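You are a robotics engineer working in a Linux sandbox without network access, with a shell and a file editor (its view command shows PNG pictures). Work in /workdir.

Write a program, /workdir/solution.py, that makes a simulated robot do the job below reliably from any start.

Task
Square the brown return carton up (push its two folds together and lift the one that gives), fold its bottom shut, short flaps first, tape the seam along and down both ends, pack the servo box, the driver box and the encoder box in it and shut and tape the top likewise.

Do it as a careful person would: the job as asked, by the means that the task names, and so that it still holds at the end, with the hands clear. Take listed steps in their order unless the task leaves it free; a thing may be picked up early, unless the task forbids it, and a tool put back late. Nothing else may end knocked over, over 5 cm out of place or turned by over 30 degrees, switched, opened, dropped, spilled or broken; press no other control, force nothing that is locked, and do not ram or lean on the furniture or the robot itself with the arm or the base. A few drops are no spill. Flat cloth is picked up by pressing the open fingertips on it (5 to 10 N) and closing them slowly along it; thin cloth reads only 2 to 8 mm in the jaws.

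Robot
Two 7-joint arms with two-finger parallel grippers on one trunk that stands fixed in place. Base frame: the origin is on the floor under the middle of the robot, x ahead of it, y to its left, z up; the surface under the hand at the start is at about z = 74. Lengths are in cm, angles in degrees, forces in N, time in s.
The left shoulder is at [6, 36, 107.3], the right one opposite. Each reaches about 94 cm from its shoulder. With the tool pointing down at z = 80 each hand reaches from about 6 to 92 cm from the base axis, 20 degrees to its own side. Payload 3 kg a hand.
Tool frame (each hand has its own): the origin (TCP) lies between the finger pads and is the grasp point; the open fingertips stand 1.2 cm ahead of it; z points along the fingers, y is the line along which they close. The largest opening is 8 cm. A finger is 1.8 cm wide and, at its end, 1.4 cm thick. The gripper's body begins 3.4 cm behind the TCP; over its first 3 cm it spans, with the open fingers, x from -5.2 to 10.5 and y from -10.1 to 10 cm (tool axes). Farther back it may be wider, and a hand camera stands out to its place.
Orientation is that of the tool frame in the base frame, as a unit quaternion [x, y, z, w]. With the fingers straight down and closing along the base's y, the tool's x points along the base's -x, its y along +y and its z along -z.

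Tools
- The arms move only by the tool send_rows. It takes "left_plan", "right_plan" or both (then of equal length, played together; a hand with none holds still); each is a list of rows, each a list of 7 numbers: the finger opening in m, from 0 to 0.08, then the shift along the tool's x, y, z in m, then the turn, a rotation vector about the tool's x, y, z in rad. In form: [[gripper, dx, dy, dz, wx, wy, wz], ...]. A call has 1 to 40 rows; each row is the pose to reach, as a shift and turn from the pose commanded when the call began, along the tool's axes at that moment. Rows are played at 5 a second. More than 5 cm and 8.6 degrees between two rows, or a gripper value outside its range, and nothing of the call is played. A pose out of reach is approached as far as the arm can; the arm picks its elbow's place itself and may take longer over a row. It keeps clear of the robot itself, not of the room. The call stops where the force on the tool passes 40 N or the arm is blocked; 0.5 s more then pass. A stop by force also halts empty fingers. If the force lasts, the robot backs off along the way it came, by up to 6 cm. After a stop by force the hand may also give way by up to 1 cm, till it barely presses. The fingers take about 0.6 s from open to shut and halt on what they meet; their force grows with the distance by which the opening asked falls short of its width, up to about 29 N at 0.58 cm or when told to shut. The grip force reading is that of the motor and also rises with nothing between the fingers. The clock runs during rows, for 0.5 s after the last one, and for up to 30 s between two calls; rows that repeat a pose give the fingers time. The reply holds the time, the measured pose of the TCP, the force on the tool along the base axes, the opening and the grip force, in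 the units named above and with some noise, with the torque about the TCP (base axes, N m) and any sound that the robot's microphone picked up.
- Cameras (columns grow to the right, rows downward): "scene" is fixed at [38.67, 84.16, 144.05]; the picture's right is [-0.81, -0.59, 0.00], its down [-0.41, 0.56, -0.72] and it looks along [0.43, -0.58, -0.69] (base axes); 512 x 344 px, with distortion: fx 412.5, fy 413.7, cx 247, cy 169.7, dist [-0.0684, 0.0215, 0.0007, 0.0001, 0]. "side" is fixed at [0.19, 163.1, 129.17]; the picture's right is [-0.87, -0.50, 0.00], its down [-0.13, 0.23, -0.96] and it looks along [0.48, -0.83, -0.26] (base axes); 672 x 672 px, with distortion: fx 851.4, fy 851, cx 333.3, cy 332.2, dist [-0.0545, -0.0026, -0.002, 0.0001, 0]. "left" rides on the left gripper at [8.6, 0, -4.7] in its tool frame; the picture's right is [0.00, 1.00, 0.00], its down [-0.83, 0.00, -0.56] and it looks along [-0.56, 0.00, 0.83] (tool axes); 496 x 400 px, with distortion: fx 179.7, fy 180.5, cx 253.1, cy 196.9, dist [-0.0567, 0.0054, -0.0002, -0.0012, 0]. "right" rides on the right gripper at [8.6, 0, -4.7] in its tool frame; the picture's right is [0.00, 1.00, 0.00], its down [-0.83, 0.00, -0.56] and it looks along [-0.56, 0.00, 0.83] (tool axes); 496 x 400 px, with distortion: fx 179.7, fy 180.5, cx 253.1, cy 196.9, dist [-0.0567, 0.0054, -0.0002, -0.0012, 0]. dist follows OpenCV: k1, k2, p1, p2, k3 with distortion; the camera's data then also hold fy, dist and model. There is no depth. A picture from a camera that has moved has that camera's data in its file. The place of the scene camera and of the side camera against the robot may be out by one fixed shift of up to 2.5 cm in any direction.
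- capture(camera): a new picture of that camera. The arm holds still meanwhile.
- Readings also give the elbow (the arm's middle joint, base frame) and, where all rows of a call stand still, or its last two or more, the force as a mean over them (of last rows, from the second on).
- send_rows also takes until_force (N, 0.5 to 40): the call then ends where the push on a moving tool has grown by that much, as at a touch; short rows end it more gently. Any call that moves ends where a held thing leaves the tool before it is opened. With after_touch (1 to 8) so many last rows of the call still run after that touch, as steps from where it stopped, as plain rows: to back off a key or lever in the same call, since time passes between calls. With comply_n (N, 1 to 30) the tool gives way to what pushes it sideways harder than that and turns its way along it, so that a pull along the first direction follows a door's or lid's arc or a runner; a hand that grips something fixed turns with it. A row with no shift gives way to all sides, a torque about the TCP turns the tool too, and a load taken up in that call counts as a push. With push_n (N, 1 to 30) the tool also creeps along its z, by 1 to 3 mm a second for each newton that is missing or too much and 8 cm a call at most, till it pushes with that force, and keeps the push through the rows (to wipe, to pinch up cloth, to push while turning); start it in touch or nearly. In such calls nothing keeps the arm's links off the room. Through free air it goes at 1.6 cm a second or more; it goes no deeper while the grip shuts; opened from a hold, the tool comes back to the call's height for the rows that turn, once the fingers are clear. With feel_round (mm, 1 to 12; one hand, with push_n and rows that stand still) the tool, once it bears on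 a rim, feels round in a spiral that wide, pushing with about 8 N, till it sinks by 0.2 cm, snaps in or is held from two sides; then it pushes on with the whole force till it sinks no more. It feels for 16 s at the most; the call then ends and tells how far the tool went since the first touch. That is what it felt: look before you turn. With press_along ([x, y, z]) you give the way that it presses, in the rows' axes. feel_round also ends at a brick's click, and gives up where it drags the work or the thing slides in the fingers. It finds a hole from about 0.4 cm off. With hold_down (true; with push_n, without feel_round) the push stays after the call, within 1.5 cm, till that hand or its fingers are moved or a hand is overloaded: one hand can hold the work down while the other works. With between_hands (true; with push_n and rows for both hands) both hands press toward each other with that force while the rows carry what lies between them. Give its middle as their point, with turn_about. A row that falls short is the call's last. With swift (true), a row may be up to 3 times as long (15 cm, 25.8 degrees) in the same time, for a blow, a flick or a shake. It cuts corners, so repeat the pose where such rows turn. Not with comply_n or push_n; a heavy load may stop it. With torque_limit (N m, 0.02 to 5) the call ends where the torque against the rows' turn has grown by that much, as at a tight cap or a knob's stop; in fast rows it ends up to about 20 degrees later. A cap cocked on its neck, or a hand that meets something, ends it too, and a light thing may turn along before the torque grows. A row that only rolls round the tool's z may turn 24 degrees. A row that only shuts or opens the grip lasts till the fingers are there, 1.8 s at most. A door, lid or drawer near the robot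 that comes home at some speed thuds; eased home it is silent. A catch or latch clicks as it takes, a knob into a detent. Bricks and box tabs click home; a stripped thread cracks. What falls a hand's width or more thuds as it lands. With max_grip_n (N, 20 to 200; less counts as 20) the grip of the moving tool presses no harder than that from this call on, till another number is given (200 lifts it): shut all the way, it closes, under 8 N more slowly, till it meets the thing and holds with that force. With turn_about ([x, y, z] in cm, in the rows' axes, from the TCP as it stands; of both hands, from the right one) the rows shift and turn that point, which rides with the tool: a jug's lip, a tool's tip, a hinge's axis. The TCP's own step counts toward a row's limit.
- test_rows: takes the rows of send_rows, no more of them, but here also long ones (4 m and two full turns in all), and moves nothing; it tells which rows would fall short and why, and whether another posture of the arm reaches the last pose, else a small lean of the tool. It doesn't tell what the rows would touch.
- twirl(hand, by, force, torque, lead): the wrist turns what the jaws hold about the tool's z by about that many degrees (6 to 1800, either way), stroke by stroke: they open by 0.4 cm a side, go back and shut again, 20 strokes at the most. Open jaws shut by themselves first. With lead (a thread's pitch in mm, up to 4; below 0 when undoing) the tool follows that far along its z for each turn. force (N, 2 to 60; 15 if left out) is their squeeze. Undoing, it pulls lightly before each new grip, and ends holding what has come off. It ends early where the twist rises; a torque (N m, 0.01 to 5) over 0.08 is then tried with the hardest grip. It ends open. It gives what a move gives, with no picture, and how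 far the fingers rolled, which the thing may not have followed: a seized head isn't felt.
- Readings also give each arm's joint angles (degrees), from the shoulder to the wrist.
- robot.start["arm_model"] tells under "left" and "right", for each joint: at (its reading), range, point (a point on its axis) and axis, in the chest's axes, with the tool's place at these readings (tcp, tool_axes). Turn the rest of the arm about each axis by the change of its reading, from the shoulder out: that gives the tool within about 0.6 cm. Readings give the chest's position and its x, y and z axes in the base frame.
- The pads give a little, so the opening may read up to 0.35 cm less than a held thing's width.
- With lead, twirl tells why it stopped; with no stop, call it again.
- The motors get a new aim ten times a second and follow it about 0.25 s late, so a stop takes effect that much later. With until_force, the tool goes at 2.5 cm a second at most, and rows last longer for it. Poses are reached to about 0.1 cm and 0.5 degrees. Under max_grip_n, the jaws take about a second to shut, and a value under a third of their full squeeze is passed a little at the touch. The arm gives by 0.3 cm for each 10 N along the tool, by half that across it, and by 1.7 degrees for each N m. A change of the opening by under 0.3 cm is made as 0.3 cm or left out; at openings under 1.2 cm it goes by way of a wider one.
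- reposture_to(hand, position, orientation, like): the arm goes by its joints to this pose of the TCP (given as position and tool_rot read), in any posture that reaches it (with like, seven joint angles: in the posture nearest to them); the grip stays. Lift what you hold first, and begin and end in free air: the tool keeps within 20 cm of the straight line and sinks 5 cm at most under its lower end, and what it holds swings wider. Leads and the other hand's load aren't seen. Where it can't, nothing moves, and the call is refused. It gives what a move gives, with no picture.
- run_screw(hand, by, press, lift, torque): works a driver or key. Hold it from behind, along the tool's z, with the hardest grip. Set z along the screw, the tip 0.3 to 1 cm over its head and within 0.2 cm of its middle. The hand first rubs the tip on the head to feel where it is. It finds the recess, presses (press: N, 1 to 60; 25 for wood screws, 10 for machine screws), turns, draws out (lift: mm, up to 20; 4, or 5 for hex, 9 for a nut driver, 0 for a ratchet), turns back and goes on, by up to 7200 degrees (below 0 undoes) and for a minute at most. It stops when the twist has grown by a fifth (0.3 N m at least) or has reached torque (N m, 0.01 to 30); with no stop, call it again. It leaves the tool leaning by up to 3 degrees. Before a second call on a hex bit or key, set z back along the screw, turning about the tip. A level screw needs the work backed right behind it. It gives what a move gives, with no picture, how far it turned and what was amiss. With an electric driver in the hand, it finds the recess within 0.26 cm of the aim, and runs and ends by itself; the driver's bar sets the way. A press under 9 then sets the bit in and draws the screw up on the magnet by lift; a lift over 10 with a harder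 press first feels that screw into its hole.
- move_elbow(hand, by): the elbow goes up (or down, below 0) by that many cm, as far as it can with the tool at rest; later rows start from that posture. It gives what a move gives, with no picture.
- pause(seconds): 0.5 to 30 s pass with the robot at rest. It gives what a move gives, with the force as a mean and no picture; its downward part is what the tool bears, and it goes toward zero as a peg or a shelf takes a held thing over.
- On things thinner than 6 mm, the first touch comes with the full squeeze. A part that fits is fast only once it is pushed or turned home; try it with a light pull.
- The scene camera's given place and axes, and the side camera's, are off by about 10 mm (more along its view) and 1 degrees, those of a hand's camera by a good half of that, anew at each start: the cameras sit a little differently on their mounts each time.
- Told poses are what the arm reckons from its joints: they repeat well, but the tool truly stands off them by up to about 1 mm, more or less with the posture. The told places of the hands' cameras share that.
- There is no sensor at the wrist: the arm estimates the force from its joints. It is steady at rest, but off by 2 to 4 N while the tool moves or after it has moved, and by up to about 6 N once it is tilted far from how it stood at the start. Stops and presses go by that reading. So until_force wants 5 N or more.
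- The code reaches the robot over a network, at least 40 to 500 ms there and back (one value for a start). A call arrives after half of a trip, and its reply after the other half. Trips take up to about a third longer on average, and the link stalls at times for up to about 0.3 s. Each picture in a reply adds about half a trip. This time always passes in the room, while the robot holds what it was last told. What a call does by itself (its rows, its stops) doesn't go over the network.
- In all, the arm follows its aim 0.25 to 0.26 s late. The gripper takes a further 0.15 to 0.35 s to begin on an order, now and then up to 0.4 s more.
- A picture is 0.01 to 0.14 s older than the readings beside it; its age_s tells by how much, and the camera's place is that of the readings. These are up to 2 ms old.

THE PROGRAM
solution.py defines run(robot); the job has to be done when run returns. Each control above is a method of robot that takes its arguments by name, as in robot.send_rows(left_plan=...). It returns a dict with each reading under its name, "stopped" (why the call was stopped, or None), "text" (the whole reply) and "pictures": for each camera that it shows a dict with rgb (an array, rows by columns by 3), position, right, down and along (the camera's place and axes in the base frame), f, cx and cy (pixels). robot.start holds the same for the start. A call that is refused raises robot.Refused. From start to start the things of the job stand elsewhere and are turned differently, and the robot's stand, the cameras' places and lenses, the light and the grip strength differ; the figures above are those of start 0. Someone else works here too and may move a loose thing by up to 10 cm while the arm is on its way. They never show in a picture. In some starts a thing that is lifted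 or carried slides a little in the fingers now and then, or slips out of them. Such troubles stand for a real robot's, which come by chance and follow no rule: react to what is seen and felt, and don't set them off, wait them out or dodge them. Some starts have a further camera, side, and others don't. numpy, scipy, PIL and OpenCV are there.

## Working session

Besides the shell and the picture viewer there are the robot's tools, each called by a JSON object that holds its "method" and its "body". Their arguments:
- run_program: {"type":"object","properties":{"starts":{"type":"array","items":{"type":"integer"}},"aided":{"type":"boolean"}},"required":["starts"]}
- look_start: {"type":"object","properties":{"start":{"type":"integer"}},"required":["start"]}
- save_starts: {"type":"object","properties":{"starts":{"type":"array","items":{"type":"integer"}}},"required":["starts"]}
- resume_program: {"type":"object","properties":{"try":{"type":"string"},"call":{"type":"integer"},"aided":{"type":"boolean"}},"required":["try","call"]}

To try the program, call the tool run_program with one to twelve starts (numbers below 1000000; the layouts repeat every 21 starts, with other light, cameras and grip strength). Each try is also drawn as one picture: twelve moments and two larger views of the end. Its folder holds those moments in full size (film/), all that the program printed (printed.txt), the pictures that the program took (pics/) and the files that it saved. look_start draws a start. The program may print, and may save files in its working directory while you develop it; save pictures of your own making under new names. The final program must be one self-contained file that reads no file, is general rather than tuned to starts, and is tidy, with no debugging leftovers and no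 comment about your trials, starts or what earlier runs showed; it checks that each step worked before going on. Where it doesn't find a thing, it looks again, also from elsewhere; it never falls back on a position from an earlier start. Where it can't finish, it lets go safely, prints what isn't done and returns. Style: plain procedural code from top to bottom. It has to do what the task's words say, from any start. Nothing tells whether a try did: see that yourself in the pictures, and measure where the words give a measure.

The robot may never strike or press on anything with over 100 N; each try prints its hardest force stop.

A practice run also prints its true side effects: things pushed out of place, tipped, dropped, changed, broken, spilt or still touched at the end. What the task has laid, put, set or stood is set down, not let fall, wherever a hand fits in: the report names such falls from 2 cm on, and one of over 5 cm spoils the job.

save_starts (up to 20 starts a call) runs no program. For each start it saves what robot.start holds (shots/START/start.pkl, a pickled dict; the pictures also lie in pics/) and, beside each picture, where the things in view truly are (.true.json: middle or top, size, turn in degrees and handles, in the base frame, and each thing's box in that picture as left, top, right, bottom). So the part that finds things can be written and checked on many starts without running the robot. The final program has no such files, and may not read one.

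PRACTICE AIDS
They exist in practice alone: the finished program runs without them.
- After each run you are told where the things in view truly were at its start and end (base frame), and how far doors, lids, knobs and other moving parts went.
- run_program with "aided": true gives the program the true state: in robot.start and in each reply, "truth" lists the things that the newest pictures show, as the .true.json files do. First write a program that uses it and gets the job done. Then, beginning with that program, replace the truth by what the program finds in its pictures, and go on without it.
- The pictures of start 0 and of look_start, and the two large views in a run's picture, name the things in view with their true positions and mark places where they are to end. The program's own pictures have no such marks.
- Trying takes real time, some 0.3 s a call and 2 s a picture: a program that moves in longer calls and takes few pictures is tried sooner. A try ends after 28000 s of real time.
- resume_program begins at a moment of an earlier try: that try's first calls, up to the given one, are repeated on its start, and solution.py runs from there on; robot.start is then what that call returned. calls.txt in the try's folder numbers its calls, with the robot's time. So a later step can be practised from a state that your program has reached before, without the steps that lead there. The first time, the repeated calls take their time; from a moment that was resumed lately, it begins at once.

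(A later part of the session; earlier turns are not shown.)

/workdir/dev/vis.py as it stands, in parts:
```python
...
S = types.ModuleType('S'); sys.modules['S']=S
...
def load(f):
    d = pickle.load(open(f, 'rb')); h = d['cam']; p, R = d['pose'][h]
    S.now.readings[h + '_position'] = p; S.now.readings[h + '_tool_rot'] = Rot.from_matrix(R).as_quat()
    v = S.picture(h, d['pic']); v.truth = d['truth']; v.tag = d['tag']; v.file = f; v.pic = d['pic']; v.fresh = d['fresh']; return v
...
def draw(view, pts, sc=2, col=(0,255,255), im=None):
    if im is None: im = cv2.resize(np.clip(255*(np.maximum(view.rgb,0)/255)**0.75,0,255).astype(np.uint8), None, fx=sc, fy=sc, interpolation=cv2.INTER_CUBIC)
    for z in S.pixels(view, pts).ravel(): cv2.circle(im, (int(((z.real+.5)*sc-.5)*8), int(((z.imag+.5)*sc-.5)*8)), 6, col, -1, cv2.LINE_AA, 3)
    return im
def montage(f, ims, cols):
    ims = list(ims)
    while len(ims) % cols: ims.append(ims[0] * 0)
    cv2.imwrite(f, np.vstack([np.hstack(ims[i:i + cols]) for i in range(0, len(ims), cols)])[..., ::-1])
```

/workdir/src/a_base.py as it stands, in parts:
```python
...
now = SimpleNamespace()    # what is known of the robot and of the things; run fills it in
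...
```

```bash
cd /workdir; W=190 dev/lg 200 | grep -v "roll:\|press_on"
```

```text
177 wait_with_gun:1416 L53.5,32.1,110.3 F1,-0,1 q-1,-20,2 R75.8,-12.3,83.5 F0,0,-8 o2.20 q22,44,-3 | sw18.5,-0.2  
178 place_elbow:233 L53.5,32.1,110.3 F0,-1,1 q-1,-20,2 R75.8,-12.3,83.5 F-0,1,-6 o2.20 q-7,50,30 | sw18.2,-0.2  
179 wait_with_gun:1418 L53.5,32.1,110.3 F1,-0,1 q-1,-20,2 R82.9,-22.5,83.5 F-1,-2,-4 o2.20 q-17,59,35 | sw18.2,-0.1  
180 press_flaps:1447 L64.3,26.6,97.1 F2,-1,1 | bt=2 sw18.1,-0.2  
182 slide_carton:1478 L58.0,-0.6,92.1 F0,2,12 q94,37,-56 | C63.9,-10.3,85.6_y-15_t90 bb=82 bt=-4 fb=85 ft=10 lw=93 sw18.3,-0.1  
183 lift_off:1452 L57.9,-0.7,97.7 F1,-0,-1 q103,34,-66 | C64.4,-9.2,85.6_y-8_t90 bb=46 fb=49 lw=87 sw18.1,-0.2  
184 carton_views:751 L73.2,10.8,109.8 F-0,-1,1 q36,38,-31 |   
186 carton_views:751 L53.6,7.2,110.0 F2,-0,2 q74,-10,-41 |   
   carton bottom [65.96 -2.02] 172 sh1 s0.66 [89 88 47 49] err [0.25 0.12] -0.3 true [98, 93, 46, 49]
188 run_tape:1836 R82.9,-22.5,89.4 F-0,0,-5 o2.20 q-20,54,39 |   
189 run_tape:1837 R82.9,-22.5,89.5 F-1,0,0 o4.99 q-19,54,39 | [red t_85.8,-24.3,78.6_y35_t90] thud 
190 run_tape:1837 R82.9,-22.5,89.5 F-1,0,0 o0.00 q-19,54,39 | sw-1.0,-5.7  
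191 press_flaps:1447 L58.4,-0.8,97.0 F2,1,1 q74,19,-40 |   
TROUBLE 8 191 the tape gun slipped out of the fingers
192 back_off:1610 |   
   grip right 18.7
193 rest:245 L58.0,46.0,106.0 F1,-1,0 q62,-8,-71 |   
194 place_elbow:233 L58.0,46.0,106.0 F2,-1,2 R82.9,-22.5,89.5 F-0,-0,-1 o0.00 q-19,54,39 |   
195 rest:245 R57.9,-25.0,105.9 F1,-0,0 q-44,-4,55 |   
196 place_elbow:233 L58.0,46.0,106.0 F3,-2,2 R58.1,-25.0,106.0 F-1,1,1 |   
197 rest:245 |   
198 carton_views:751 L73.2,10.8,110.0 F1,-1,1 |   
200 carton_views:751 L53.6,7.3,110.1 F1,-1,0 |   
   carton bottom [65.96 -1.99] 172 sh1 s0.65 [83 89 46 50] err [0.24 0.14] -0.3 true [98, 93, 46, 49]
   carton bottom [65.96 -1.99] 172 sh1 s0.65 [83 89 46 50] err [0.24 0.14] -0.3 true [98, 93, 46, 49]
   carton bottom [65.96 -1.99] 172 sh1 s0.65 [83 89 46 50] err [0.24 0.14] -0.3 true [98, 93, 46, 49]
202 press_flaps:1447 L62.7,-1.6,97.1 F1,-0,0 |   
206 slide_carton:1478 L63.7,21.1,91.8 F5,-4,13 q-58,56,73 | C56.5,18.9,85.5_y-91_t89 bb=90 bt=4 fb=89 ft=13  
207 lift_off:1452 L63.5,21.1,97.3 F2,0,1 q-61,53,79 | C56.3,19.0,85.6_y-92_t90 bb=51 fb=52  
208 carton_views:745 L52.9,32.0,110.3 F1,-1,0 q-115,40,123 R52.0,4.9,110.4 F-1,-1,1 |   
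   carton bottom [63.51 18.68] 88 sh1 s0.65 [85 90 51 51] err [0.05 0.27] -0.1 true [98, 93, 51, 52]
211 rest:245 L58.0,46.0,106.0 F-0,-2,1 q-113,10,104 |   
212 place_elbow:233 L58.0,46.0,106.0 F2,-0,0 R52.0,4.9,110.3 F-1,-1,0 |   
213 look_down:661 R81.0,-25.2,96.2 F1,-1,-0 |   
215 look_down:661 R79.5,-23.1,96.3 F1,-1,-1 |   
217 rest_both:251 R58.1,-25.1,106.0 F0,-2,-0 | bt=4  
218 survey:628 L58.9,46.0,107.1 F-1,-1,0 R58.8,-12.4,107.0 F2,-1,2 |   
221 survey:628 L62.4,62.9,105.6 F1,-1,1 R63.0,1.7,105.2 F0,-1,-1 | bt=4  
224 survey:628 L74.8,62.6,103.0 F-1,-0,0 R65.6,-11.8,102.2 F-0,-1,1 |   
227 survey:628 L72.2,34.9,105.2 F1,-0,0 R71.8,-16.5,102.6 F0,-2,-0 |   
230 survey:628 L60.1,31.3,106.0 F2,0,1 R61.9,-22.3,104.5 F-0,1,1 |   
233 survey:628 L59.5,35.9,102.6 F2,0,2 q35,-9,-35 R58.8,-1.9,102.9 F1,-1,1 |   
236 rest_both:251 L58.1,46.0,106.1 F1,-1,0 q23,-3,-34 R58.0,-24.9,106.1 F-0,-0,1 |   
237 place_elbow:233 L58.0,46.0,106.0 F1,-1,2 R58.0,-24.9,106.1 F-0,-1,1 |   
238 rest_both:251 |   
239 survey:628 L58.9,46.0,107.0 F0,-2,1 R58.8,-12.4,107.0 F2,-3,1 |   
242 survey:628 L62.4,62.9,105.7 F2,-1,1 R63.0,1.8,105.3 F-0,-2,-1 | bt=4  
245 survey:628 L74.8,62.8,103.0 F0,-1,0 R65.6,-11.8,102.2 F-0,-0,-2 q6,31,21 |   
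248 survey:628 L72.2,34.8,105.1 F-0,-2,2 R71.8,-16.7,102.6 F-2,-0,-4 q-16,27,35 |   
251 survey:628 L60.1,31.3,106.0 F2,-1,-0 R62.0,-22.4,104.4 F-1,0,-1 q-24,0,36 |   
254 survey:628 L59.6,36.0,102.6 F2,-0,0 q32,-9,-32 R58.8,-1.9,102.9 F-0,-1,2 q0,8,30 |   
257 rest_both:251 L58.0,46.0,105.9 F2,-1,0 q21,-3,-32 R58.0,-25.0,106.1 F-1,-1,-1 q-15,-2,27 |   
258 place_elbow:233 L58.0,46.0,106.0 F1,-1,0 R58.0,-25.0,106.1 F-2,-2,-1 q-15,-2,27 |   
259 place_elbow:233 L58.0,46.0,106.0 F1,-1,1 R58.0,-25.0,106.0 F-2,0,-0 |   
260 rest_both:251 |   
261 survey:628 L58.7,47.8,109.8 F2,0,1 R58.8,-10.6,109.8 F-0,-0,-2 |   
264 survey:628 L62.0,65.5,108.6 F0,1,1 q-12,14,-22 R62.4,4.2,108.3 F1,1,0 | bt=4  
267 survey:628 L74.7,65.6,106.0 F-2,-0,2 R65.7,-12.1,105.0 F-1,-1,-1 |   
270 survey:628 L71.1,35.9,108.3 F0,-0,1 q19,27,-21 R71.9,-13.9,104.6 F-2,-1,-1 q-1,27,22 |   
273 survey:628 L60.5,33.8,108.3 F1,-2,1 q30,-5,-25 R62.2,-19.7,106.6 F-2,0,0 q-6,1,20 |   
276 survey:628 L59.5,38.3,105.1 F2,-0,-0 q44,-15,-48 R59.0,0.7,105.4 F1,-0,0 q11,8,24 |   
279 rest_both:251 L58.1,46.0,106.1 F-1,0,0 q37,-3,-47 R58.0,-25.0,106.1 F-0,-0,0 |   
280 place_elbow:233 L58.0,46.0,106.0 F1,0,1 R58.0,-25.0,106.1 F-2,-0,1 |   
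281 rest_both:251 |   
282 survey:628 L58.8,44.2,109.8 F1,0,1 R58.6,-14.4,109.8 F-2,-0,-0 |   
285 survey:628 L62.8,60.6,108.0 F2,-2,1 R63.4,-0.6,107.4 F0,-2,2 | bt=4  
288 survey:628 L74.8,60.1,105.2 F-0,-1,-0 R64.5,-12.5,105.2 F-2,1,0 q1,27,28 |   
291 survey:628 L72.7,35.0,107.9 F-0,1,1 R71.7,-19.8,105.6 F-2,0,1 q-20,24,36 |   
294 survey:628 L59.6,28.7,108.8 F3,-2,2 R61.5,-25.1,107.3 F-0,-1,-0 q-27,-3,35 |   
297 survey:628 L59.7,33.7,105.0 F-0,-0,1 q25,-10,-24 R58.6,-4.4,105.5 F-1,-1,0 q-16,3,47 |   
300 rest_both:251 L58.0,46.0,105.9 F1,-1,1 q20,-3,-31 R58.0,-24.9,106.0 F-2,1,-1 q-33,-3,44 |   
301 place_elbow:233 L58.0,46.0,106.0 F1,0,1 R58.0,-24.9,106.1 F-2,1,-1 q-33,-3,44 |   
302 place_elbow:233 L58.0,46.0,106.0 F3,-1,1 R58.1,-24.9,106.0 F-2,0,-1 |   
TROUBLE 8 302 the tape gun was not found
303 rest:245 |   
304 rest:245 |   
305 carton_views:745 L53.0,32.6,110.4 F2,1,1 R52.1,5.4,110.5 F-1,-0,-1 q21,2,20 |   
   carton bottom [63.51 18.65] 89 sh2 s0.69 [97 86 51 55] err [0.04 0.24] 1.1 true [98, 93, 51, 52]
308 rest_both:251 L58.0,46.0,105.9 F1,0,2 R58.0,-24.8,106.0 F-0,0,0 |   
309 survey:628 L59.0,46.0,106.9 F0,0,1 R58.9,-12.3,107.1 F1,1,1 |   
312 survey:628 L62.4,63.0,105.5 F2,-2,1 R63.0,1.9,105.2 F-1,-1,-3 | bt=4  
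315 survey:628 L74.8,62.7,102.8 F2,-1,2 R65.6,-11.7,102.2 F-2,-1,-1 |   
318 survey:628 L72.2,35.0,105.1 F0,-0,2 q18,34,-22 R71.8,-16.4,102.6 F-1,-1,0 q-7,25,24 |   
321 survey:628 L60.1,31.4,105.9 F1,-0,2 q36,-4,-28 R61.9,-22.1,104.4 F-2,-1,-2 q-11,0,23 |   
324 survey:628 L59.5,36.0,102.6 F2,-0,1 q52,-12,-54 R58.8,-1.6,103.0 F-2,-3,-1 q10,8,21 |   
327 rest_both:251 L58.1,46.0,106.0 F2,-2,0 q45,-4,-56 R58.0,-25.0,106.0 F-1,-0,-0 |   
328 place_elbow:233 L58.0,46.1,106.0 F1,-3,1 R58.0,-24.9,106.0 F-1,-1,-1 |   
329 rest_both:251 |   
330 survey:628 L59.0,46.0,107.0 F1,-2,-0 R58.9,-12.5,107.1 F0,1,-0 q2,3,22 |   
333 survey:628 L62.5,62.8,105.6 F2,-1,3 R63.0,1.7,105.3 F0,-2,1 | bt=4  
336 survey:628 L74.9,62.4,102.9 F1,-0,-1 R65.7,-11.8,102.2 F-2,0,-0 q2,32,26 |   
339 survey:628 L72.2,34.9,105.0 F1,-1,0 R71.8,-16.6,102.6 F0,0,1 q-20,29,41 |   
342 survey:628 L60.1,31.3,106.0 F2,-1,2 R61.9,-22.3,104.5 F1,2,0 q-32,0,43 |   
345 survey:628 L59.5,35.8,102.6 F1,1,-0 q43,-10,-43 R58.9,-1.9,103.1 F-1,-1,0 q-4,8,35 |   
348 rest_both:251 L58.1,46.1,106.0 F1,-0,-0 q32,-3,-43 R58.1,-25.1,105.9 F-0,-0,-0 q-21,-2,32 |   
349 place_elbow:233 L58.0,46.0,106.0 F2,-2,2 R58.1,-25.0,105.9 F-1,1,-0 q-21,-2,32 |   
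350 place_elbow:233 L58.0,46.0,106.0 F2,-2,1 R58.1,-24.9,106.0 F-1,0,-1 |   
351 rest_both:251 |   
352 survey:628 L58.7,47.8,109.8 F1,-1,0 R58.8,-10.6,109.7 F-2,-1,-0 |   
355 survey:628 L62.0,65.4,108.8 F2,-0,2 q-12,14,-21 R62.6,4.0,108.2 F-0,-0,-2 | bt=4  
358 survey:628 L74.5,65.7,106.3 F0,-2,1 R65.8,-12.2,104.9 F-1,-2,-0 q3,29,21 |   
361 survey:628 L71.0,35.9,108.3 F-1,-1,1 q19,26,-20 R71.9,-14.1,104.6 F1,-1,-0 q-11,29,35 |   
364 survey:628 L60.4,33.7,108.1 F2,-1,2 q29,-5,-24 R62.1,-19.9,106.7 F-0,-1,-0 q-20,1,35 |   
367 survey:628 L59.4,38.2,105.2 F2,-2,2 q43,-15,-47 R59.2,0.5,105.2 F-2,0,0 q0,9,35 |   
370 rest_both:251 L58.0,46.0,105.9 F1,-1,0 q36,-4,-47 R58.0,-25.0,106.0 F-0,-0,1 q-15,-2,26 |   
371 place_elbow:233 L58.0,46.0,106.0 F2,-3,0 R58.0,-25.0,106.0 F-1,0,-0 q-15,-2,26 |   
372 place_elbow:233 L58.0,46.0,106.0 F2,-2,0 R58.0,-25.0,106.0 F-2,-1,1 |   
373 rest_both:251 |   
374 survey:628 L58.8,44.2,109.7 F2,-1,-0 R58.4,-14.3,109.8 F1,-0,-0 |   
377 survey:628 L62.7,60.6,107.9 F2,-2,1 R63.3,-0.5,107.5 F0,-2,-1 |   
380 survey:628 L74.7,60.2,105.1 F2,0,2 R64.4,-12.3,105.3 F-1,-2,-3 |   
383 survey:628 L72.7,35.1,108.0 F2,0,1 R71.6,-19.4,105.6 F-0,0,-0 q-7,22,21 |   
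386 survey:628 L59.7,28.7,109.0 F2,-1,0 R61.5,-24.9,107.3 F-0,-1,-0 |   
389 survey:628 L59.7,33.7,105.0 F2,-1,2 q28,-11,-27 R58.5,-4.3,105.5 F0,-1,-1 q-1,2,31 |   
392 rest_both:251 L58.0,46.0,106.0 F1,-0,0 q23,-3,-34 R58.0,-25.0,106.1 F0,-1,-0 q-10,-2,22 |   
393 place_elbow:233 L58.0,46.0,106.0 F-1,-0,0 R58.0,-24.9,106.1 F0,-1,-0 q-10,-2,22 |   
394 place_elbow:233 L58.0,46.0,106.0 F-1,-1,1 R58.0,-25.0,106.0 F-1,-0,-1 |   
TROUBLE 8 394 the tape gun was not found
395 rest:245 |   
396 rest:245 |   
397 carton_views:745 L52.7,32.4,110.4 F1,1,1 R52.3,5.3,110.3 F-1,-1,1 |   
   carton bottom [63.5 18.7] 89 sh2 s0.68 [101  90  50  54] err [0.03 0.29] 1.1 true [98, 93, 51, 52]
400 rest_both:251 L58.0,46.0,105.9 F2,-0,1 R58.0,-25.0,105.9 F1,-1,-0 |   
401 survey:628 L59.0,46.0,107.0 F2,-2,1 R58.9,-12.4,107.0 F1,-3,-0 |   
404 survey:628 L62.5,62.9,105.6 F1,-1,-1 R63.1,1.6,105.2 F0,-3,-1 | bt=4  
407 survey:628 L74.8,62.8,102.9 F0,-1,1 R65.6,-11.8,102.1 F-0,0,-0 |   
410 survey:628 L72.2,34.9,105.0 F2,-2,-0 R71.8,-16.8,102.5 F-0,-0,-0 q-7,25,24 |   
413 survey:628 L60.1,31.4,105.8 F2,-2,2 R61.9,-22.4,104.3 F-1,0,0 q-11,0,23 |   
416 survey:628 L59.5,36.0,102.5 F2,-1,-1 q33,-9,-32 R58.9,-1.9,102.9 F-0,-2,1 q10,7,21 |   
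419 rest_both:251 L58.1,46.0,106.0 F2,-0,-0 q20,-3,-31 R58.1,-25.0,105.9 F-0,-2,0 |   
420 place_elbow:233 L58.0,46.0,106.0 F2,-2,1 R58.1,-25.0,105.9 F-0,-2,-1 |   
421 rest_both:251 |   
422 survey:628 L58.9,45.9,106.9 F-0,-0,0 R58.9,-12.5,107.1 F-1,-0,-2 q2,3,22 |   
425 survey:628 L62.4,63.0,105.6 F0,-1,1 q-10,13,-21 R63.1,1.7,105.3 F-2,-2,-0 | bt=4  
428 survey:628 L74.7,62.7,102.9 F1,-1,3 R65.6,-11.7,102.1 F0,-1,-2 q2,32,26 |   
431 survey:628 L72.2,35.0,105.0 F1,-2,1 q19,34,-23 R71.8,-16.6,102.5 F-2,-1,-3 q-20,29,41 |   
434 survey:628 L60.1,31.5,105.8 F2,-0,0 q38,-4,-29 R61.9,-22.2,104.4 F-1,-2,-1 q-32,0,43 |   
437 survey:628 L59.6,36.0,102.5 F2,-1,0 q53,-12,-55 R58.9,-1.8,102.9 F-2,-1,-0 q-4,9,35 |   
440 rest_both:251 L58.0,46.1,105.9 F3,0,1 q47,-4,-57 R58.0,-25.0,106.1 F-2,-0,0 q-20,-2,32 |   
441 place_elbow:233 L58.0,46.0,106.0 F-0,-1,-0 R58.0,-25.0,106.1 F-2,-1,0 q-20,-2,32 |   
442 place_elbow:233 L58.0,46.1,106.0 F-1,-1,-0 R58.0,-25.0,106.0 F-1,-2,-1 |   
443 rest_both:251 |   
444 survey:628 L58.8,47.8,109.7 F1,-0,-1 R58.8,-10.6,109.8 F-1,-1,0 |   
447 survey:628 L62.0,65.5,108.6 F1,-1,-1 q-13,14,-21 R62.6,4.2,108.2 F-0,-0,-1 | bt=4  
450 survey:628 L74.8,65.5,106.1 F0,-1,-0 R65.8,-12.1,105.0 F1,0,0 |   
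453 survey:628 L71.0,35.9,108.4 F3,-3,-2 q19,26,-20 R72.0,-14.1,104.6 F-2,-1,-2 q-10,29,33 |   
456 survey:628 L60.4,33.7,108.3 F2,-1,-1 q29,-5,-24 R62.3,-19.9,106.7 F1,-1,-0 q-18,1,33 |   
459 survey:628 L59.4,38.3,105.2 F2,-2,-1 q43,-15,-47 R59.2,0.6,105.3 F-0,-1,2 q1,9,33 |   
462 rest_both:251 L58.0,45.9,106.1 F2,-1,-1 q36,-4,-46 R57.9,-25.1,106.0 F-2,1,0 q-13,-2,25 |   
463 place_elbow:233 L58.0,45.9,106.0 F2,-1,0 R58.0,-25.1,106.0 F-3,1,1 q-13,-2,25 |   
464 place_elbow:233 L58.0,45.9,106.0 F2,-1,0 R58.0,-25.0,106.0 F-3,-0,0 |   
465 rest_both:251 |   
466 survey:628 L58.7,44.3,109.7 F2,-2,-0 R58.3,-14.2,109.9 F-3,-1,-1 |   
469 survey:628 L62.7,60.7,107.9 F2,-2,-0 R63.2,-0.4,107.6 F-2,0,1 |   
472 survey:628 L74.8,60.2,105.0 F0,-0,-1 R64.3,-12.4,105.3 F-1,0,0 |   
475 survey:628 L72.8,35.1,107.8 F0,0,1 R71.5,-19.5,105.8 F1,2,1 |   
478 survey:628 L59.7,28.7,108.8 F1,0,1 R61.4,-25.0,107.4 F-3,-0,-0 |   
481 survey:628 L59.7,33.8,105.0 F1,0,-0 q26,-10,-24 R58.3,-4.2,105.6 F-1,-2,0 q1,2,30 |   
484 rest_both:251 L58.0,46.0,105.9 F-1,-1,-0 q20,-2,-31 R58.0,-25.1,106.0 F2,-1,-0 q-8,-2,20 |   
485 place_elbow:233 L58.0,46.0,106.0 F-2,-0,0 R58.1,-25.1,106.0 F1,-1,-0 q-8,-2,20 |   
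486 place_elbow:233 L58.0,46.0,106.0 F-2,-0,0 R58.1,-25.1,106.0 F1,-0,0 q-8,-2,20 |   
TROUBLE 8 486 the tape gun was not found
Traceback (most recent call last):
  File "solution.py", line 1817, in step
    try: job[i][1]()
         ~~~~~~~~~^^
  File "solution.py", line 1840, in experiment
    tape_seam('bottom', gun_park())
    ~~~~~~~~~^^^^^^^^^^^^^^^^^^^^^^
  File "solution.py", line 1593, in tape_seam
    take_gun()
    ~~~~~~~~^^
  File "solution.py", line 1042, in take_gun
    gun = find_gun()
  File "solution.py", line 1033, in find_gun
    gun = find(GUN)
  File "solution.py", line 1747, in find
    x = _find(name); t = T({GUN: 'red tape gun', FLAT: 'brown return carton'}.get(name, name)); err = ''
  File "solution.py", line 678, in find
    raise Trouble('the %s was not found' % name)
<run_path>.Trouble: the tape gun was not found

During handling of the above exception, another exception occurred:

Traceback (most recent call last):
  File "solution.py", line 1826, in run
    if not attempt(str(i), logged(i)): break
           ~~~~~~~^^^^^^^^^^^^^^^^^^^
  File "solution.py", line 1658, in attempt
    step()
    ~~~~^^
  File "solution.py", line 1820, in step
    if DEV.tries >= TRIES: raise RuntimeError(str(e))
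                           ^^^^^^^^^^^^^^^^^^^^^^^^^^
RuntimeError: the tape gun was not found
```

```bash
cd /workdir; cat > /tmp/t.py <<'E'
exec(open('/workdir/dev/vis.py').read())
fs=sorted(glob.glob('runs/092_start163/look_*_tape_right.pkl')); print(fs)
ims=[]
for f in fs[-2:]:
    d=pickle.load(open(f,'rb')); S.now.mount.update(d['mount']); v=load(f); ims.append(draw(v,np.zeros((1,3)),sc=1.3)[::-1,::-1])
montage('view/a.png',ims,2); print(v.truth['red tape gun'])
E
python3 /tmp/t.py; grep -h "thud" runs/0[6-9]*/log.txt | grep "red t" | sed 's/.*\[red/[red/' | cut -c1-60; grep -h -A1 "left the tool" runs/0[6-9]*/log.txt | grep -o "\[red t[^]]*\]" | sort | uniq | head -30
```

```text
['runs/092_start163/look_003_tape_right.pkl', 'runs/092_start163/look_004_tape_right.pkl', 'runs/092_start163/look_008_tape_right.pkl', 'runs/092_start163/look_009_tape_right.pkl', 'runs/092_start163/look_017_tape_right.pkl', 'runs/092_start163/look_018_tape_right.pkl']
{'name': 'red tape gun', 'centre': [85.8, -24.3, 78.6], 'size': [30.7, 12.5, 5.8], 'yaw': 35.0, 'tilt': 90, 'foot_top_z': [70.6, 86.5], 'handles': [[78.3, -29.6, 75.8]]}
[red t_85.8,-24.3,78.6_y35_t90] thud 
```

View /workdir/view/a.png

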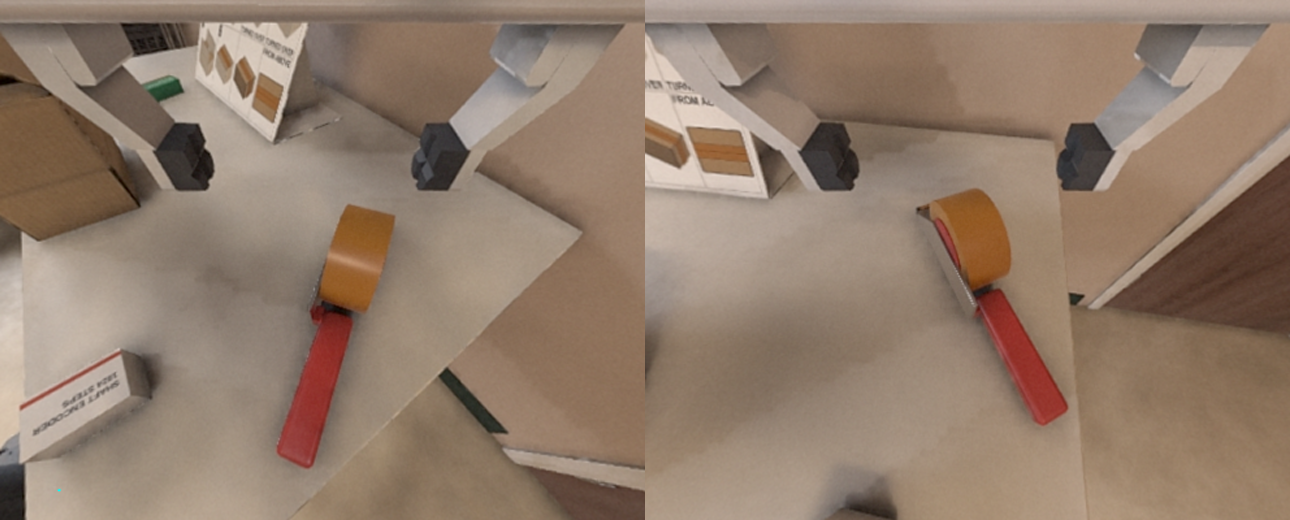

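```bash
cd /workdir; wc -l src/*.py; cat dev/go; cat src/a_base.py
```

```text
  253 src/a_base.py
  102 src/b_look.py
  119 src/b_model.py
  318 src/b_things.py
  889 src/c_job.py
 1681 total
#!/usr/bin/env python3
"""go FROM TO [run] [tries]: builds the stage driver; with a run, its state before step FROM"""
import sys, glob, base64, pickle, ast
a = sys.argv[1:]; st = ''
if len(a) > 2 and a[2] != '-':
    raw = open(glob.glob('/workdir/runs/%s*/state_%02d.pkl' % (a[2], int(a[0])))[0], 'rb').read(); st = base64.b64encode(raw).decode(); print('resume at call', pickle.loads(raw)[0])
s = ''.join(open(f).read() for f in sorted(glob.glob('/workdir/src/*.py')) + ['/workdir/dev/aid.py', '/workdir/dev/drv.py'])
s += 'FROM, TO, TRIES, STATE = %s, %s, %s, %r\n' % (a[0], a[1], a[3] if len(a) > 3 else 1, st)
ast.parse(s); open('/workdir/solution.py', 'w').write(s)
"""Squares up the return carton, tapes its bottom, packs the three boxes and tapes its top.

Lengths are in cm, angles in degrees, forces in N; places are in the base frame.
A pose is a pair: the place of the TCP and the matrix of the tool's axes.
"""
import itertools
import math
from functools import partial
from types import SimpleNamespace

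import cv2
import numpy as np
from scipy.ndimage import map_coordinates, maximum_filter
from scipy.optimize import least_squares
from scipy.spatial.transform import Rotation

X, Y, Z = np.eye(3)
HANDS = ('left', 'right')
SIDE = {'left': 1, 'right': -1}
SHOULDER = {'left': np.array([6.0, 36.0, 107.3]), 'right': np.array([6.0, -36.0, 107.3])}
REST = {'left': np.array([58.0, 46.0, 106.0]), 'right': np.array([58.0, -25.0, 106.0])}
DOWN = np.diag([-1.0, 1.0, -1.0])
TIP = 1.2                # the fingertips stand this far ahead of the TCP
FINGER_WIDTH, FINGER_THICKNESS = 1.8, 1.4
TABLE = 74.0
SITE_Y = 18.0            # both hands reach the work here

# The carton: hinge to hinge, and the thickness of its board.
LENGTH, WIDTH, WALL, FLAP, BOARD = 20.0, 14.0, 9.1, 7.15, 0.37
# Height of the long flaps' hinges; those of the short flaps lie one board lower.
RIM = {'bottom': TABLE + 16.2, 'top': TABLE + 9.3}
FLOOR = TABLE + 0.8
BOXES = {'servo box': (10.5, 5.2, 4.2), 'driver box': (8.5, 4.6, 3.0), 'encoder box': (8.0, 5.0, 3.4)}

now = SimpleNamespace()    # what is known of the robot and of the things; run fills it in


class Trouble(Exception):
    """A step did not work."""


# ------------------------------------------------------------------ geometry

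def sin(degrees):
    return math.sin(math.radians(degrees))


def cos(degrees):
    return math.cos(math.radians(degrees))


def unit(vector):
    return np.asarray(vector, float) / np.linalg.norm(vector)


def turned(axis, degrees):
    return Rotation.from_rotvec(unit(axis) * math.radians(degrees)).as_matrix()


def heading(yaw):
    return np.array([cos(yaw), sin(yaw), 0.0])


def yaw_of(vector):
    return math.degrees(math.atan2(vector[1], vector[0]))


def wrapped(angle, period=360.0):
    return (angle + period / 2) % period - period / 2


def at_height(point, height):
    return np.array([point[0], point[1], height], float)


def tool_axes(fingers, camera_side):
    z = unit(fingers)
    x = unit(camera_side - z * (camera_side @ z))
    return np.column_stack([x, np.cross(z, x), z])


def leaning(wrist_side, lean, camera_side):
    """Tool axes with the fingers down and the wrist leaning over toward wrist_side."""
    return tool_axes(-Z * cos(lean) - wrist_side * sin(lean), camera_side)


def tips_at(point, axes):
    return point - TIP * axes[:, 2], axes


def shifted(pose, shift):
    return pose[0] + shift, pose[1]


def lean_and_spin(hand, pose, wrist=-45.0):
    """Splits the tool's turn into a lean and a spin about the vertical, with the last joint near that angle."""
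    turn = Rotation.from_matrix(pose[1] @ DOWN)
    _, _, z, w = turn.as_quat()
    near = yaw_of(pose[0] - SHOULDER[hand]) + wrist * SIDE[hand]
    spin = near + wrapped(2 * math.degrees(math.atan2(z, w)) - near)
    return (turn * Rotation.from_rotvec(-Z * math.radians(spin))).as_rotvec(), spin


def stretch(hand, pose):
    """How far the wrist is from the shoulder, 1 being about as far as the arm reaches."""
    flange = pose[0] - 21.0 * pose[1][:, 2] - SHOULDER[hand]
    along = flange @ pose[1][:, 2]
    return math.hypot(np.linalg.norm(flange - along * pose[1][:, 2]) - 8.8, along) / 69.5


def within_reach(hand, pose):
    wrist = SIDE[hand] * (lean_and_spin(hand, pose)[1] - yaw_of(pose[0] - 21.0 * pose[1][:, 2] - SHOULDER[hand]))
    return stretch(hand, pose) < 1 and -198 < wrist < 108


def drawn_in(hand, pose, most=1.01):
    """That pose, brought toward the shoulder if it stretches the arm by more than that."""
    while stretch(hand, pose) > most:
        pose = shifted(pose, 0.2 * unit(SHOULDER[hand] - pose[0]))
    return pose


# ------------------------------------------------------------------ motion

def take(reply):
    """Keeps the readings and the sounds of a reply."""
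    now.readings.update(reply)
    for line in reply['text'].splitlines():
        if line.startswith('heard:'):
            now.heard += [sound.strip() for sound in line[6:].split(',')]
    return reply


def measured(hand):
    return (np.array(now.readings[hand + '_position'], float),
            Rotation.from_quat(now.readings[hand + '_tool_rot']).as_matrix())


def force(hand):
    return np.array(now.readings[hand + '_force'], float)


def check_held():
    for hand, held in now.held.items():
        if now.readings[hand + '_opening'] < held.width - 1:
            raise Trouble('the %s slipped out of the fingers' % held.name)


def corners(hand, poses):
    """Place, lean and spin, as one vector, of the present pose and of each of the given ones."""
    lean, spin = lean_and_spin(hand, now.pose[hand], now.readings[hand + '_joint angles'][6])
    vectors = [np.r_[now.pose[hand][0], lean, spin]]
    for pose in poses:
        lean, within_range = lean_and_spin(hand, pose)
        change = wrapped(within_range - spin)
        spin = spin + change if abs(change) < 30 else within_range
        vectors.append(np.r_[pose[0], lean, spin])
    return np.array(vectors)


def follow(step=4.0, turn=8.0, until_force=None, **waypoints):
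    """Moves the named hands together through their lists of poses; tells whether a touch ended it."""
    ways = {hand: corners(hand, poses) for hand, poses in waypoints.items()}
    legs = np.diff(list(ways.values()), axis=1)
    turns = np.degrees(np.linalg.norm(legs[..., 3:6], axis=2)) + abs(legs[..., 6])
    counts = np.maximum(np.linalg.norm(legs[..., :3], axis=2) / step, turns / turn).max(axis=0)
    counts = np.maximum(1, np.ceil(counts - 1e-6)).astype(int)
    paths = {}
    for hand, way in ways.items():
        rows = np.vstack([np.linspace(way[i], way[i + 1], count + 1)[1:] for i, count in enumerate(counts)])
        paths[hand] = [(row[:3], Rotation.from_rotvec(row[3:6]).as_matrix() @ turned(Z, row[6]) @ DOWN) for row in rows]
    options = {'until_force': until_force} if until_force else {}
    for first in range(0, counts.sum(), 40):
        plans = {}
        for hand, path in paths.items():
            place, axes = now.pose[hand]
            plans[hand + '_plan'] = [
                [now.opening[hand] / 100, *map(float, axes.T @ (pose[0] - place) / 100),
                 *map(float, Rotation.from_matrix(axes.T @ pose[1]).as_rotvec())] for pose in path[first:first + 40]]
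            now.pose[hand] = path[first:first + 40][-1]
        stopped = take(now.robot.send_rows(**plans, **options))['stopped']
        short = [hand for hand in paths if np.linalg.norm(measured(hand)[0] - now.pose[hand][0]) > 2.0]
        if stopped or short:
            now.pose.update({hand: measured(hand) for hand in paths})
            if until_force and stopped:
                return True
            raise Trouble(stopped or 'the %s hand fell short of its place' % short[0])
        check_held()
    return False


def move(hand, *poses, **options):
    return follow(**{hand: poses}, **options)


def move_both(*pairs, **options):
    follow(left=[pair[0] for pair in pairs], right=[pair[1] for pair in pairs], **options)


def both_shifted(pair, shift):
    return [shifted(pose, shift) for pose in pair]


def set_jaws(hand, opening, max_grip=200):
    now.opening[hand] = opening
    take(now.robot.send_rows(**{hand + '_plan': [[opening / 100, 0, 0, 0, 0, 0, 0]] * 2}, max_grip_n=max_grip))
    return now.readings[hand + '_opening']


def over_the_top(hand, pose, height):
    """Waypoints: straight up, across at that height or more, and down to the pose."""
    now.pose[hand] = measured(hand)
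    return [drawn_in(hand, (at_height(place, max(place[2], height)), axes)) for place, axes in (now.pose[hand], pose)] + [pose]


def travel(hand, pose, height=102.0):
    move(hand, *over_the_top(hand, pose, height))


def travel_both(pair, height=102.0):
    follow(**{hand: over_the_top(hand, pose, height) for hand, pose in zip(HANDS, pair)})


def place_elbow(hand, outward=0.0):
    """Brings an elbow that has strayed to one side back over the arm, or swung outward from there by that angle."""
    swing = -SIDE[hand] * outward
    if abs(now.readings[hand + '_joint angles'][2] - swing) < 20:
        return
    place, axes = now.pose[hand]
    bearing = yaw_of(place - SHOULDER[hand])
    wrist = SIDE[hand] * (lean_and_spin(hand, now.pose[hand])[1] - bearing)
    try:
        reply = take(now.robot.reposture_to(hand=hand, position=place.tolist(),
                                            orientation=Rotation.from_matrix(axes).as_quat().tolist(),
                                            like=[bearing - swing, 25.0, swing, 95.0, -swing, 60.0, wrist]))
    except now.robot.Refused:
        return
    now.pose[hand] = measured(hand)
    if reply['stopped']:
        raise Trouble(reply['stopped'])


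def rest(hand):
    now.opening[hand] = 8.0
    travel(hand, (REST[hand], DOWN))
    place_elbow(hand)


def rest_both():
    now.opening.update(left=8.0, right=8.0)
    travel_both([(REST[hand], DOWN) for hand in HANDS])
    for hand in HANDS:
        place_elbow(hand)
```

```bash
cd /workdir; cat src/b_look.py src/b_model.py
```

```text
# ------------------------------------------------------------------ pictures

CAMERA = np.array([8.6, 0.0, -4.7])    # in the tool's frame
CAMERA_SLANT = 34.2
# Eye and target of the left and of the right camera. The views differ in heading and slant.
SURVEY = [
    (((50, 46, 111), (72, 46, 74)), ((50, -14, 111), (72, -10, 74))),
    (((56, 70, 108), (76, 48, 74)), ((56, 8, 108), (76, -10, 74))),
    (((74, 72, 106), (76, 48, 74)), ((59, -14, 109), (65, -12, 74))),
    (((66, 38, 112), (72, 35, 74)), ((70, -26, 105), (75, 0, 74))),
    (((54, 24, 108), (74, 48, 74)), ((56, -30, 106), (76, -4, 74))),
    (((50, 38, 102), (88, 30, 78)), ((50, -6, 102), (88, 12, 78))),
]


def looking(eye, target):
    """The pose in which a hand's camera at eye shows the target a little above the picture's middle."""
    sight = np.subtract(target, eye, dtype=float)
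    back = -unit(at_height(sight, 0.0))
    axes = leaning(back, math.degrees(math.acos(-unit(sight)[2])) + 8 - CAMERA_SLANT, back)
    return eye - axes @ CAMERA, axes


def picture(hand, shot):
    """A hand camera's picture without distortion, with its colours and edges worked out."""
    lens = np.array([[shot['f'], 0, shot['cx']], [0, shot['fy'], shot['cy']], [0, 0, 1]])
    rows, columns = shot['rgb'].shape[:2]
    maps = cv2.initUndistortRectifyMap(lens, np.array(shot['dist'], float), None, lens, (columns, rows), cv2.CV_32F)
    rgb = cv2.remap(np.asarray(shot['rgb'], np.float32), *maps, cv2.INTER_CUBIC, borderMode=cv2.BORDER_REPLICATE)
    y, x = np.mgrid[:rows, :columns]
    x, y = abs(x - shot['cx']) / shot['f'], (y - shot['cy']) / shot['fy']
    clear = (y < np.where(x < 0.25, 0.62, 0.22)).astype(np.float32)    # the fingers and the hand hide the rest
    clear[[0, -1]] = clear[:, [0, -1]] = 0
    light = cv2.GaussianBlur(np.maximum(rgb, 0), (0, 0), 0.7) + 10
    channels = np.float32([[1 / 3, 1, 0], [1 / 3, -1, 1], [1 / 3, 0, -1]])    # grey, red - green, green - blue
    slope = (cv2.Sobel(light, -1, 1, 0) + 1j * cv2.Sobel(light, -1, 0, 1)) / (8 * cv2.GaussianBlur(light, (0, 0), 3))
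    slope = slope @ (channels * np.float32([1, 2.5, 2.5]))
    view = SimpleNamespace(hand=hand, lens=lens, rgb=rgb, clear=clear, colour=np.log(light) @ channels,
                           told_eye=np.array(shot['position'], float),
                           told_axes=np.column_stack([shot['right'], shot['down'], shot['along']]))
    # Edges as complex numbers of twice their normal's angle: their strength, and that levelled off at 1.
    view.edges = (slope ** 2).sum(axis=2) * clear
    view.lines = view.edges / ((abs(slope) ** 2).sum(axis=2) + 0.025 ** 2)
    mount_camera(view, now.mount[hand])
    return view


def mount_camera(view, mount):
    """Corrects the camera's told place by a shift and a turn, both in its own axes."""
    view.eye = view.told_eye + view.told_axes @ mount[:3]
    view.axes = view.told_axes @ Rotation.from_rotvec(np.radians(mount[3:])).as_matrix()


def photo(hand):
    return picture(hand, take(now.robot.capture(camera=hand))['pictures'][hand])


def pixels(view, points):
    """Where points show in a picture, as complex numbers: column and row."""
    seen = (points - view.eye) @ (view.lens @ view.axes.T).T
    return (seen[..., 0] + 1j * seen[..., 1]) / np.maximum(seen[..., 2], 1.0)


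def values_at(image, spots):
    rows, columns = image.shape[:2]
    return image[np.clip(spots.imag + 0.5, 0, rows - 1).astype(int), np.clip(spots.real + 0.5, 0, columns - 1).astype(int)]


def calibrate(views):
    """Finds how one camera truly sits on its hand, from marks that pairs of its views share."""
    sift = cv2.SIFT_create(nfeatures=1500, contrastThreshold=0.012, enable_precise_upscale=True)
    marks = []
    for view in views:
        grey = cv2.normalize(np.sqrt(np.maximum(view.rgb.mean(axis=2), 0)), None, 0, 255, cv2.NORM_MINMAX, cv2.CV_8U)
        spots, looks = sift.detectAndCompute(grey, view.clear.astype(np.uint8))
        rays = np.array([(*spot.pt, 1.0) for spot in spots]) @ np.linalg.inv(view.lens).T
        marks.append((rays / np.linalg.norm(rays, axis=1)[:, None], looks))
    pairs = []
    for i, j in itertools.combinations(range(len(views)), 2):
        matches = [(best.queryIdx, best.trainIdx) for best, second in cv2.BFMatcher().knnMatch(marks[i][1], marks[j][1], 2)
                   if best.distance < 0.8 * second.distance]
        first, second = np.array(matches, int).reshape(-1, 2).T
        pairs.append((views[i], marks[i][0][first], views[j], marks[j][0][second]))

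    def misses(mount):
        """How far the two rays to each mark pass each other, in pixels."""
        for view in views:
            mount_camera(view, mount)
        errors = []
        for one, rays, other, other_rays in pairs:
            base, a, b = unit(other.eye - one.eye), rays @ one.axes.T, other_rays @ other.axes.T
            errors.append(np.cross(a, b) @ base * one.lens[0, 0] / np.sqrt(2.0001 - (a @ base) ** 2 - (b @ base) ** 2))
        return np.concatenate(errors)

    mount = np.zeros(6)
    for scale in (3.0, 1.0, 0.3):
        mount = least_squares(lambda mount: np.r_[misses(mount), 0.3 * mount], mount, loss='cauchy', f_scale=scale).x
    if np.sum(abs(misses(mount)) < 0.6) < 60 or abs(mount).max() > 3:
        raise Trouble('the camera on the %s hand could not be calibrated' % views[0].hand)
    now.mount[views[0].hand] = mount


# ------------------------------------------------------------------ fitting shapes to pictures
# A shape is a function that gives blocks in a thing's own frame, each a corner and three edges.
# A fit is a vector: x, y and yaw of that frame, then the arguments of the shape.

def block(x, y, z):
    """An upright block between those pairs of limits."""
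    return np.vstack([[x[0], y[0], z[0]], np.diag([x[1] - x[0], y[1] - y[0], z[1] - z[0]])])


def placed(shape, fit):
    blocks = np.array(shape(*fit[3:]), float) @ turned(Z, fit[2]).T
    blocks[:, 0, :2] += fit[:2]
    return blocks


def outline(view, blocks, spacing):
    """Marks along the edges that the view shows: their blocks, their places in them and their edges' axes."""
    inverse = np.linalg.inv(blocks[:, 1:])
    eyes = np.einsum('bi,bij->bj', view.eye - blocks[:, 0], inverse)
    sizes = np.linalg.norm(blocks[:, 1:], axis=2)
    marks = []
    for number, axis, first, second in itertools.product(range(len(blocks)), range(3), (0, 1), (0, 1)):
        others = [(axis + 1) % 3, (axis + 2) % 3]
        facing = sum((eyes[number, other] - side) * (side - 0.5) > 0 for other, side in zip(others, (first, second)))
        if sizes[number, axis] > 0.8 and (facing == 1 or facing == 2 and sizes[number].min() > 1):
            count = math.ceil(sizes[number, axis] / spacing)
            marks += [(number, axis, *np.roll([(k + 0.5) / count, first, second], axis)) for k in range(count)]
    marks = np.array(marks)
    points = on_blocks(blocks, marks)[0]
    starts = np.einsum('mbi,bij->mbj', points[:, None] - blocks[:, 0], inverse)
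    inset = np.minimum(0.05 / sizes, 0.49)
    crossings = (np.array([inset, 1 - inset])[:, None] - starts) / (eyes - starts + 1e-9)
    hidden = np.maximum(crossings.min(axis=0).max(axis=2), 0) < np.minimum(crossings.max(axis=0).min(axis=2), 1)
    return marks[~hidden.any(axis=1) & (values_at(view.clear, pixels(view, points)) > 0)]


def on_blocks(blocks, marks):
    """The places of the marks and the directions of their edges."""
    numbers, axes = marks[:, :2].astype(int).T
    edges = blocks[numbers, 1 + axes]
    return (blocks[numbers, 0] + np.einsum('mi,mij->mj', marks[:, 2:], blocks[numbers, 1:]),
            edges / np.linalg.norm(edges, axis=1)[:, None])


def normals_at(view, points, directions):
    """The normals of edges in the picture, and the pixels to a cm along them."""
    ahead = (pixels(view, points + 0.1 * directions) - pixels(view, points)) * 10
    return 1j * ahead / (abs(ahead) + 1e-9), abs(ahead)


def support(views, shape, fit, split=0):
    """How well the pictures' edges agree with the shape's, from about 0 for chance to 1.

    With split, the blocks before that number and the others are judged apart, and the worse part counts.
    """
    blocks, agreement, length = placed(shape, fit), np.zeros(2), np.zeros(2)
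    for view in views:
        marks = outline(view, blocks, 0.7)
        points, directions = on_blocks(blocks, marks)
        normals, scale = normals_at(view, points, directions)
        parts = np.array([marks[:, 0] >= split, marks[:, 0] < split]) * scale
        agreement += parts @ (values_at(view.lines, pixels(view, points)) / normals ** 2).real
        length += parts.sum(axis=1)
    return min((agreement / np.maximum(length, 150))[:2 if split else 1])


def settle(views, shape, fit, spread):
    """Pulls a fit onto the nearest edges in the pictures; spread tells how far each of its numbers may stray."""
    start = fit = np.array(fit, float)
    for reach in (5.0, 3.5, 2.5, 2.0):
        blocks, aims = placed(shape, fit), []
        offsets = np.arange(-reach, reach + 0.1, 0.5)
        for view in views:
            marks = outline(view, blocks, 0.6)
            points, directions = on_blocks(blocks, marks)
            normals, scale = normals_at(view, points, directions)
            across = pixels(view, points)[:, None] + normals[:, None] * offsets
            edges = map_coordinates(view.edges, [across.imag, across.real], order=1)
            profile = np.sqrt(np.maximum((edges / normals[:, None] ** 2).real, 0))
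            before, peak, after = profile[:, :-2], profile[:, 1:-1], profile[:, 2:]
            merit = (peak > before) * (peak >= after) * peak / (peak + 0.05) * np.exp(-(offsets[1:-1] / reach) ** 2)
            best = np.arange(len(marks)), merit.argmax(axis=1)
            nudge = 0.25 * (after - before)[best] / np.maximum((2 * peak - before - after)[best], 1e-9)
            aims.append((view, marks, across[:, 1:-1][best] + np.clip(nudge, -0.3, 0.3) * normals, normals,
                         merit[best] ** 2 * scale / 5))

        def errors(fit):
            blocks = placed(shape, fit)
            misses = [((pixels(view, on_blocks(blocks, marks)[0]) - spots) / normals).real / (0.25 * reach)
                      for view, marks, spots, normals, _ in aims]
            return np.concatenate([np.sqrt(aim[4] * np.log1p(miss ** 2)) * np.sign(miss)
                                   for aim, miss in zip(aims, misses)] + [(fit - start) / spread])

        fit = least_squares(errors, fit, x_scale=spread, max_nfev=12).x
    return fit


def search(views, shape, guess, reach, turns, keep=4):
    """The likeliest fits within reach of the guess in x and y, turned by one of those angles from it."""
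    xs, ys = (np.arange(-extent, extent + 0.1, 0.6) for extent in np.broadcast_to(reach, 2))
    shifts = np.stack(np.meshgrid(xs, ys, [0.0], indexing='ij'), axis=-1).astype(np.float32)
    scores = np.zeros((len(turns), len(xs), len(ys)))
    for view in views:
        lines = cv2.GaussianBlur(view.lines.real, (0, 0), 1.5) + 1j * cv2.GaussianBlur(view.lines.imag, (0, 0), 1.5)
        for score, turn in zip(scores, turns):
            blocks = placed(shape, np.r_[guess[:2], guess[2] + turn, guess[3:]])
            points, directions = on_blocks(blocks, outline(view, blocks, 2.0))
            normals, scale = normals_at(view, points, directions)
            score += (values_at(lines, pixels(view, shifts + points)) @ (scale / normals ** 2)).real
    peaks = np.argwhere(scores == maximum_filter(scores, 5))
    peaks = peaks[np.argsort(-scores[tuple(peaks.T)])[:keep]]
    return [np.r_[guess[0] + xs[i], guess[1] + ys[j], guess[2] + turns[k], guess[3:]] for k, i, j in peaks]


def best_fit(views, shape, guesses, spread, split=0):
    fits = [settle(views, shape, guess, spread) for guess in guesses]
    return max(((support(views, shape, fit, split), fit) for fit in fits), key=lambda pair: pair[0])
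```

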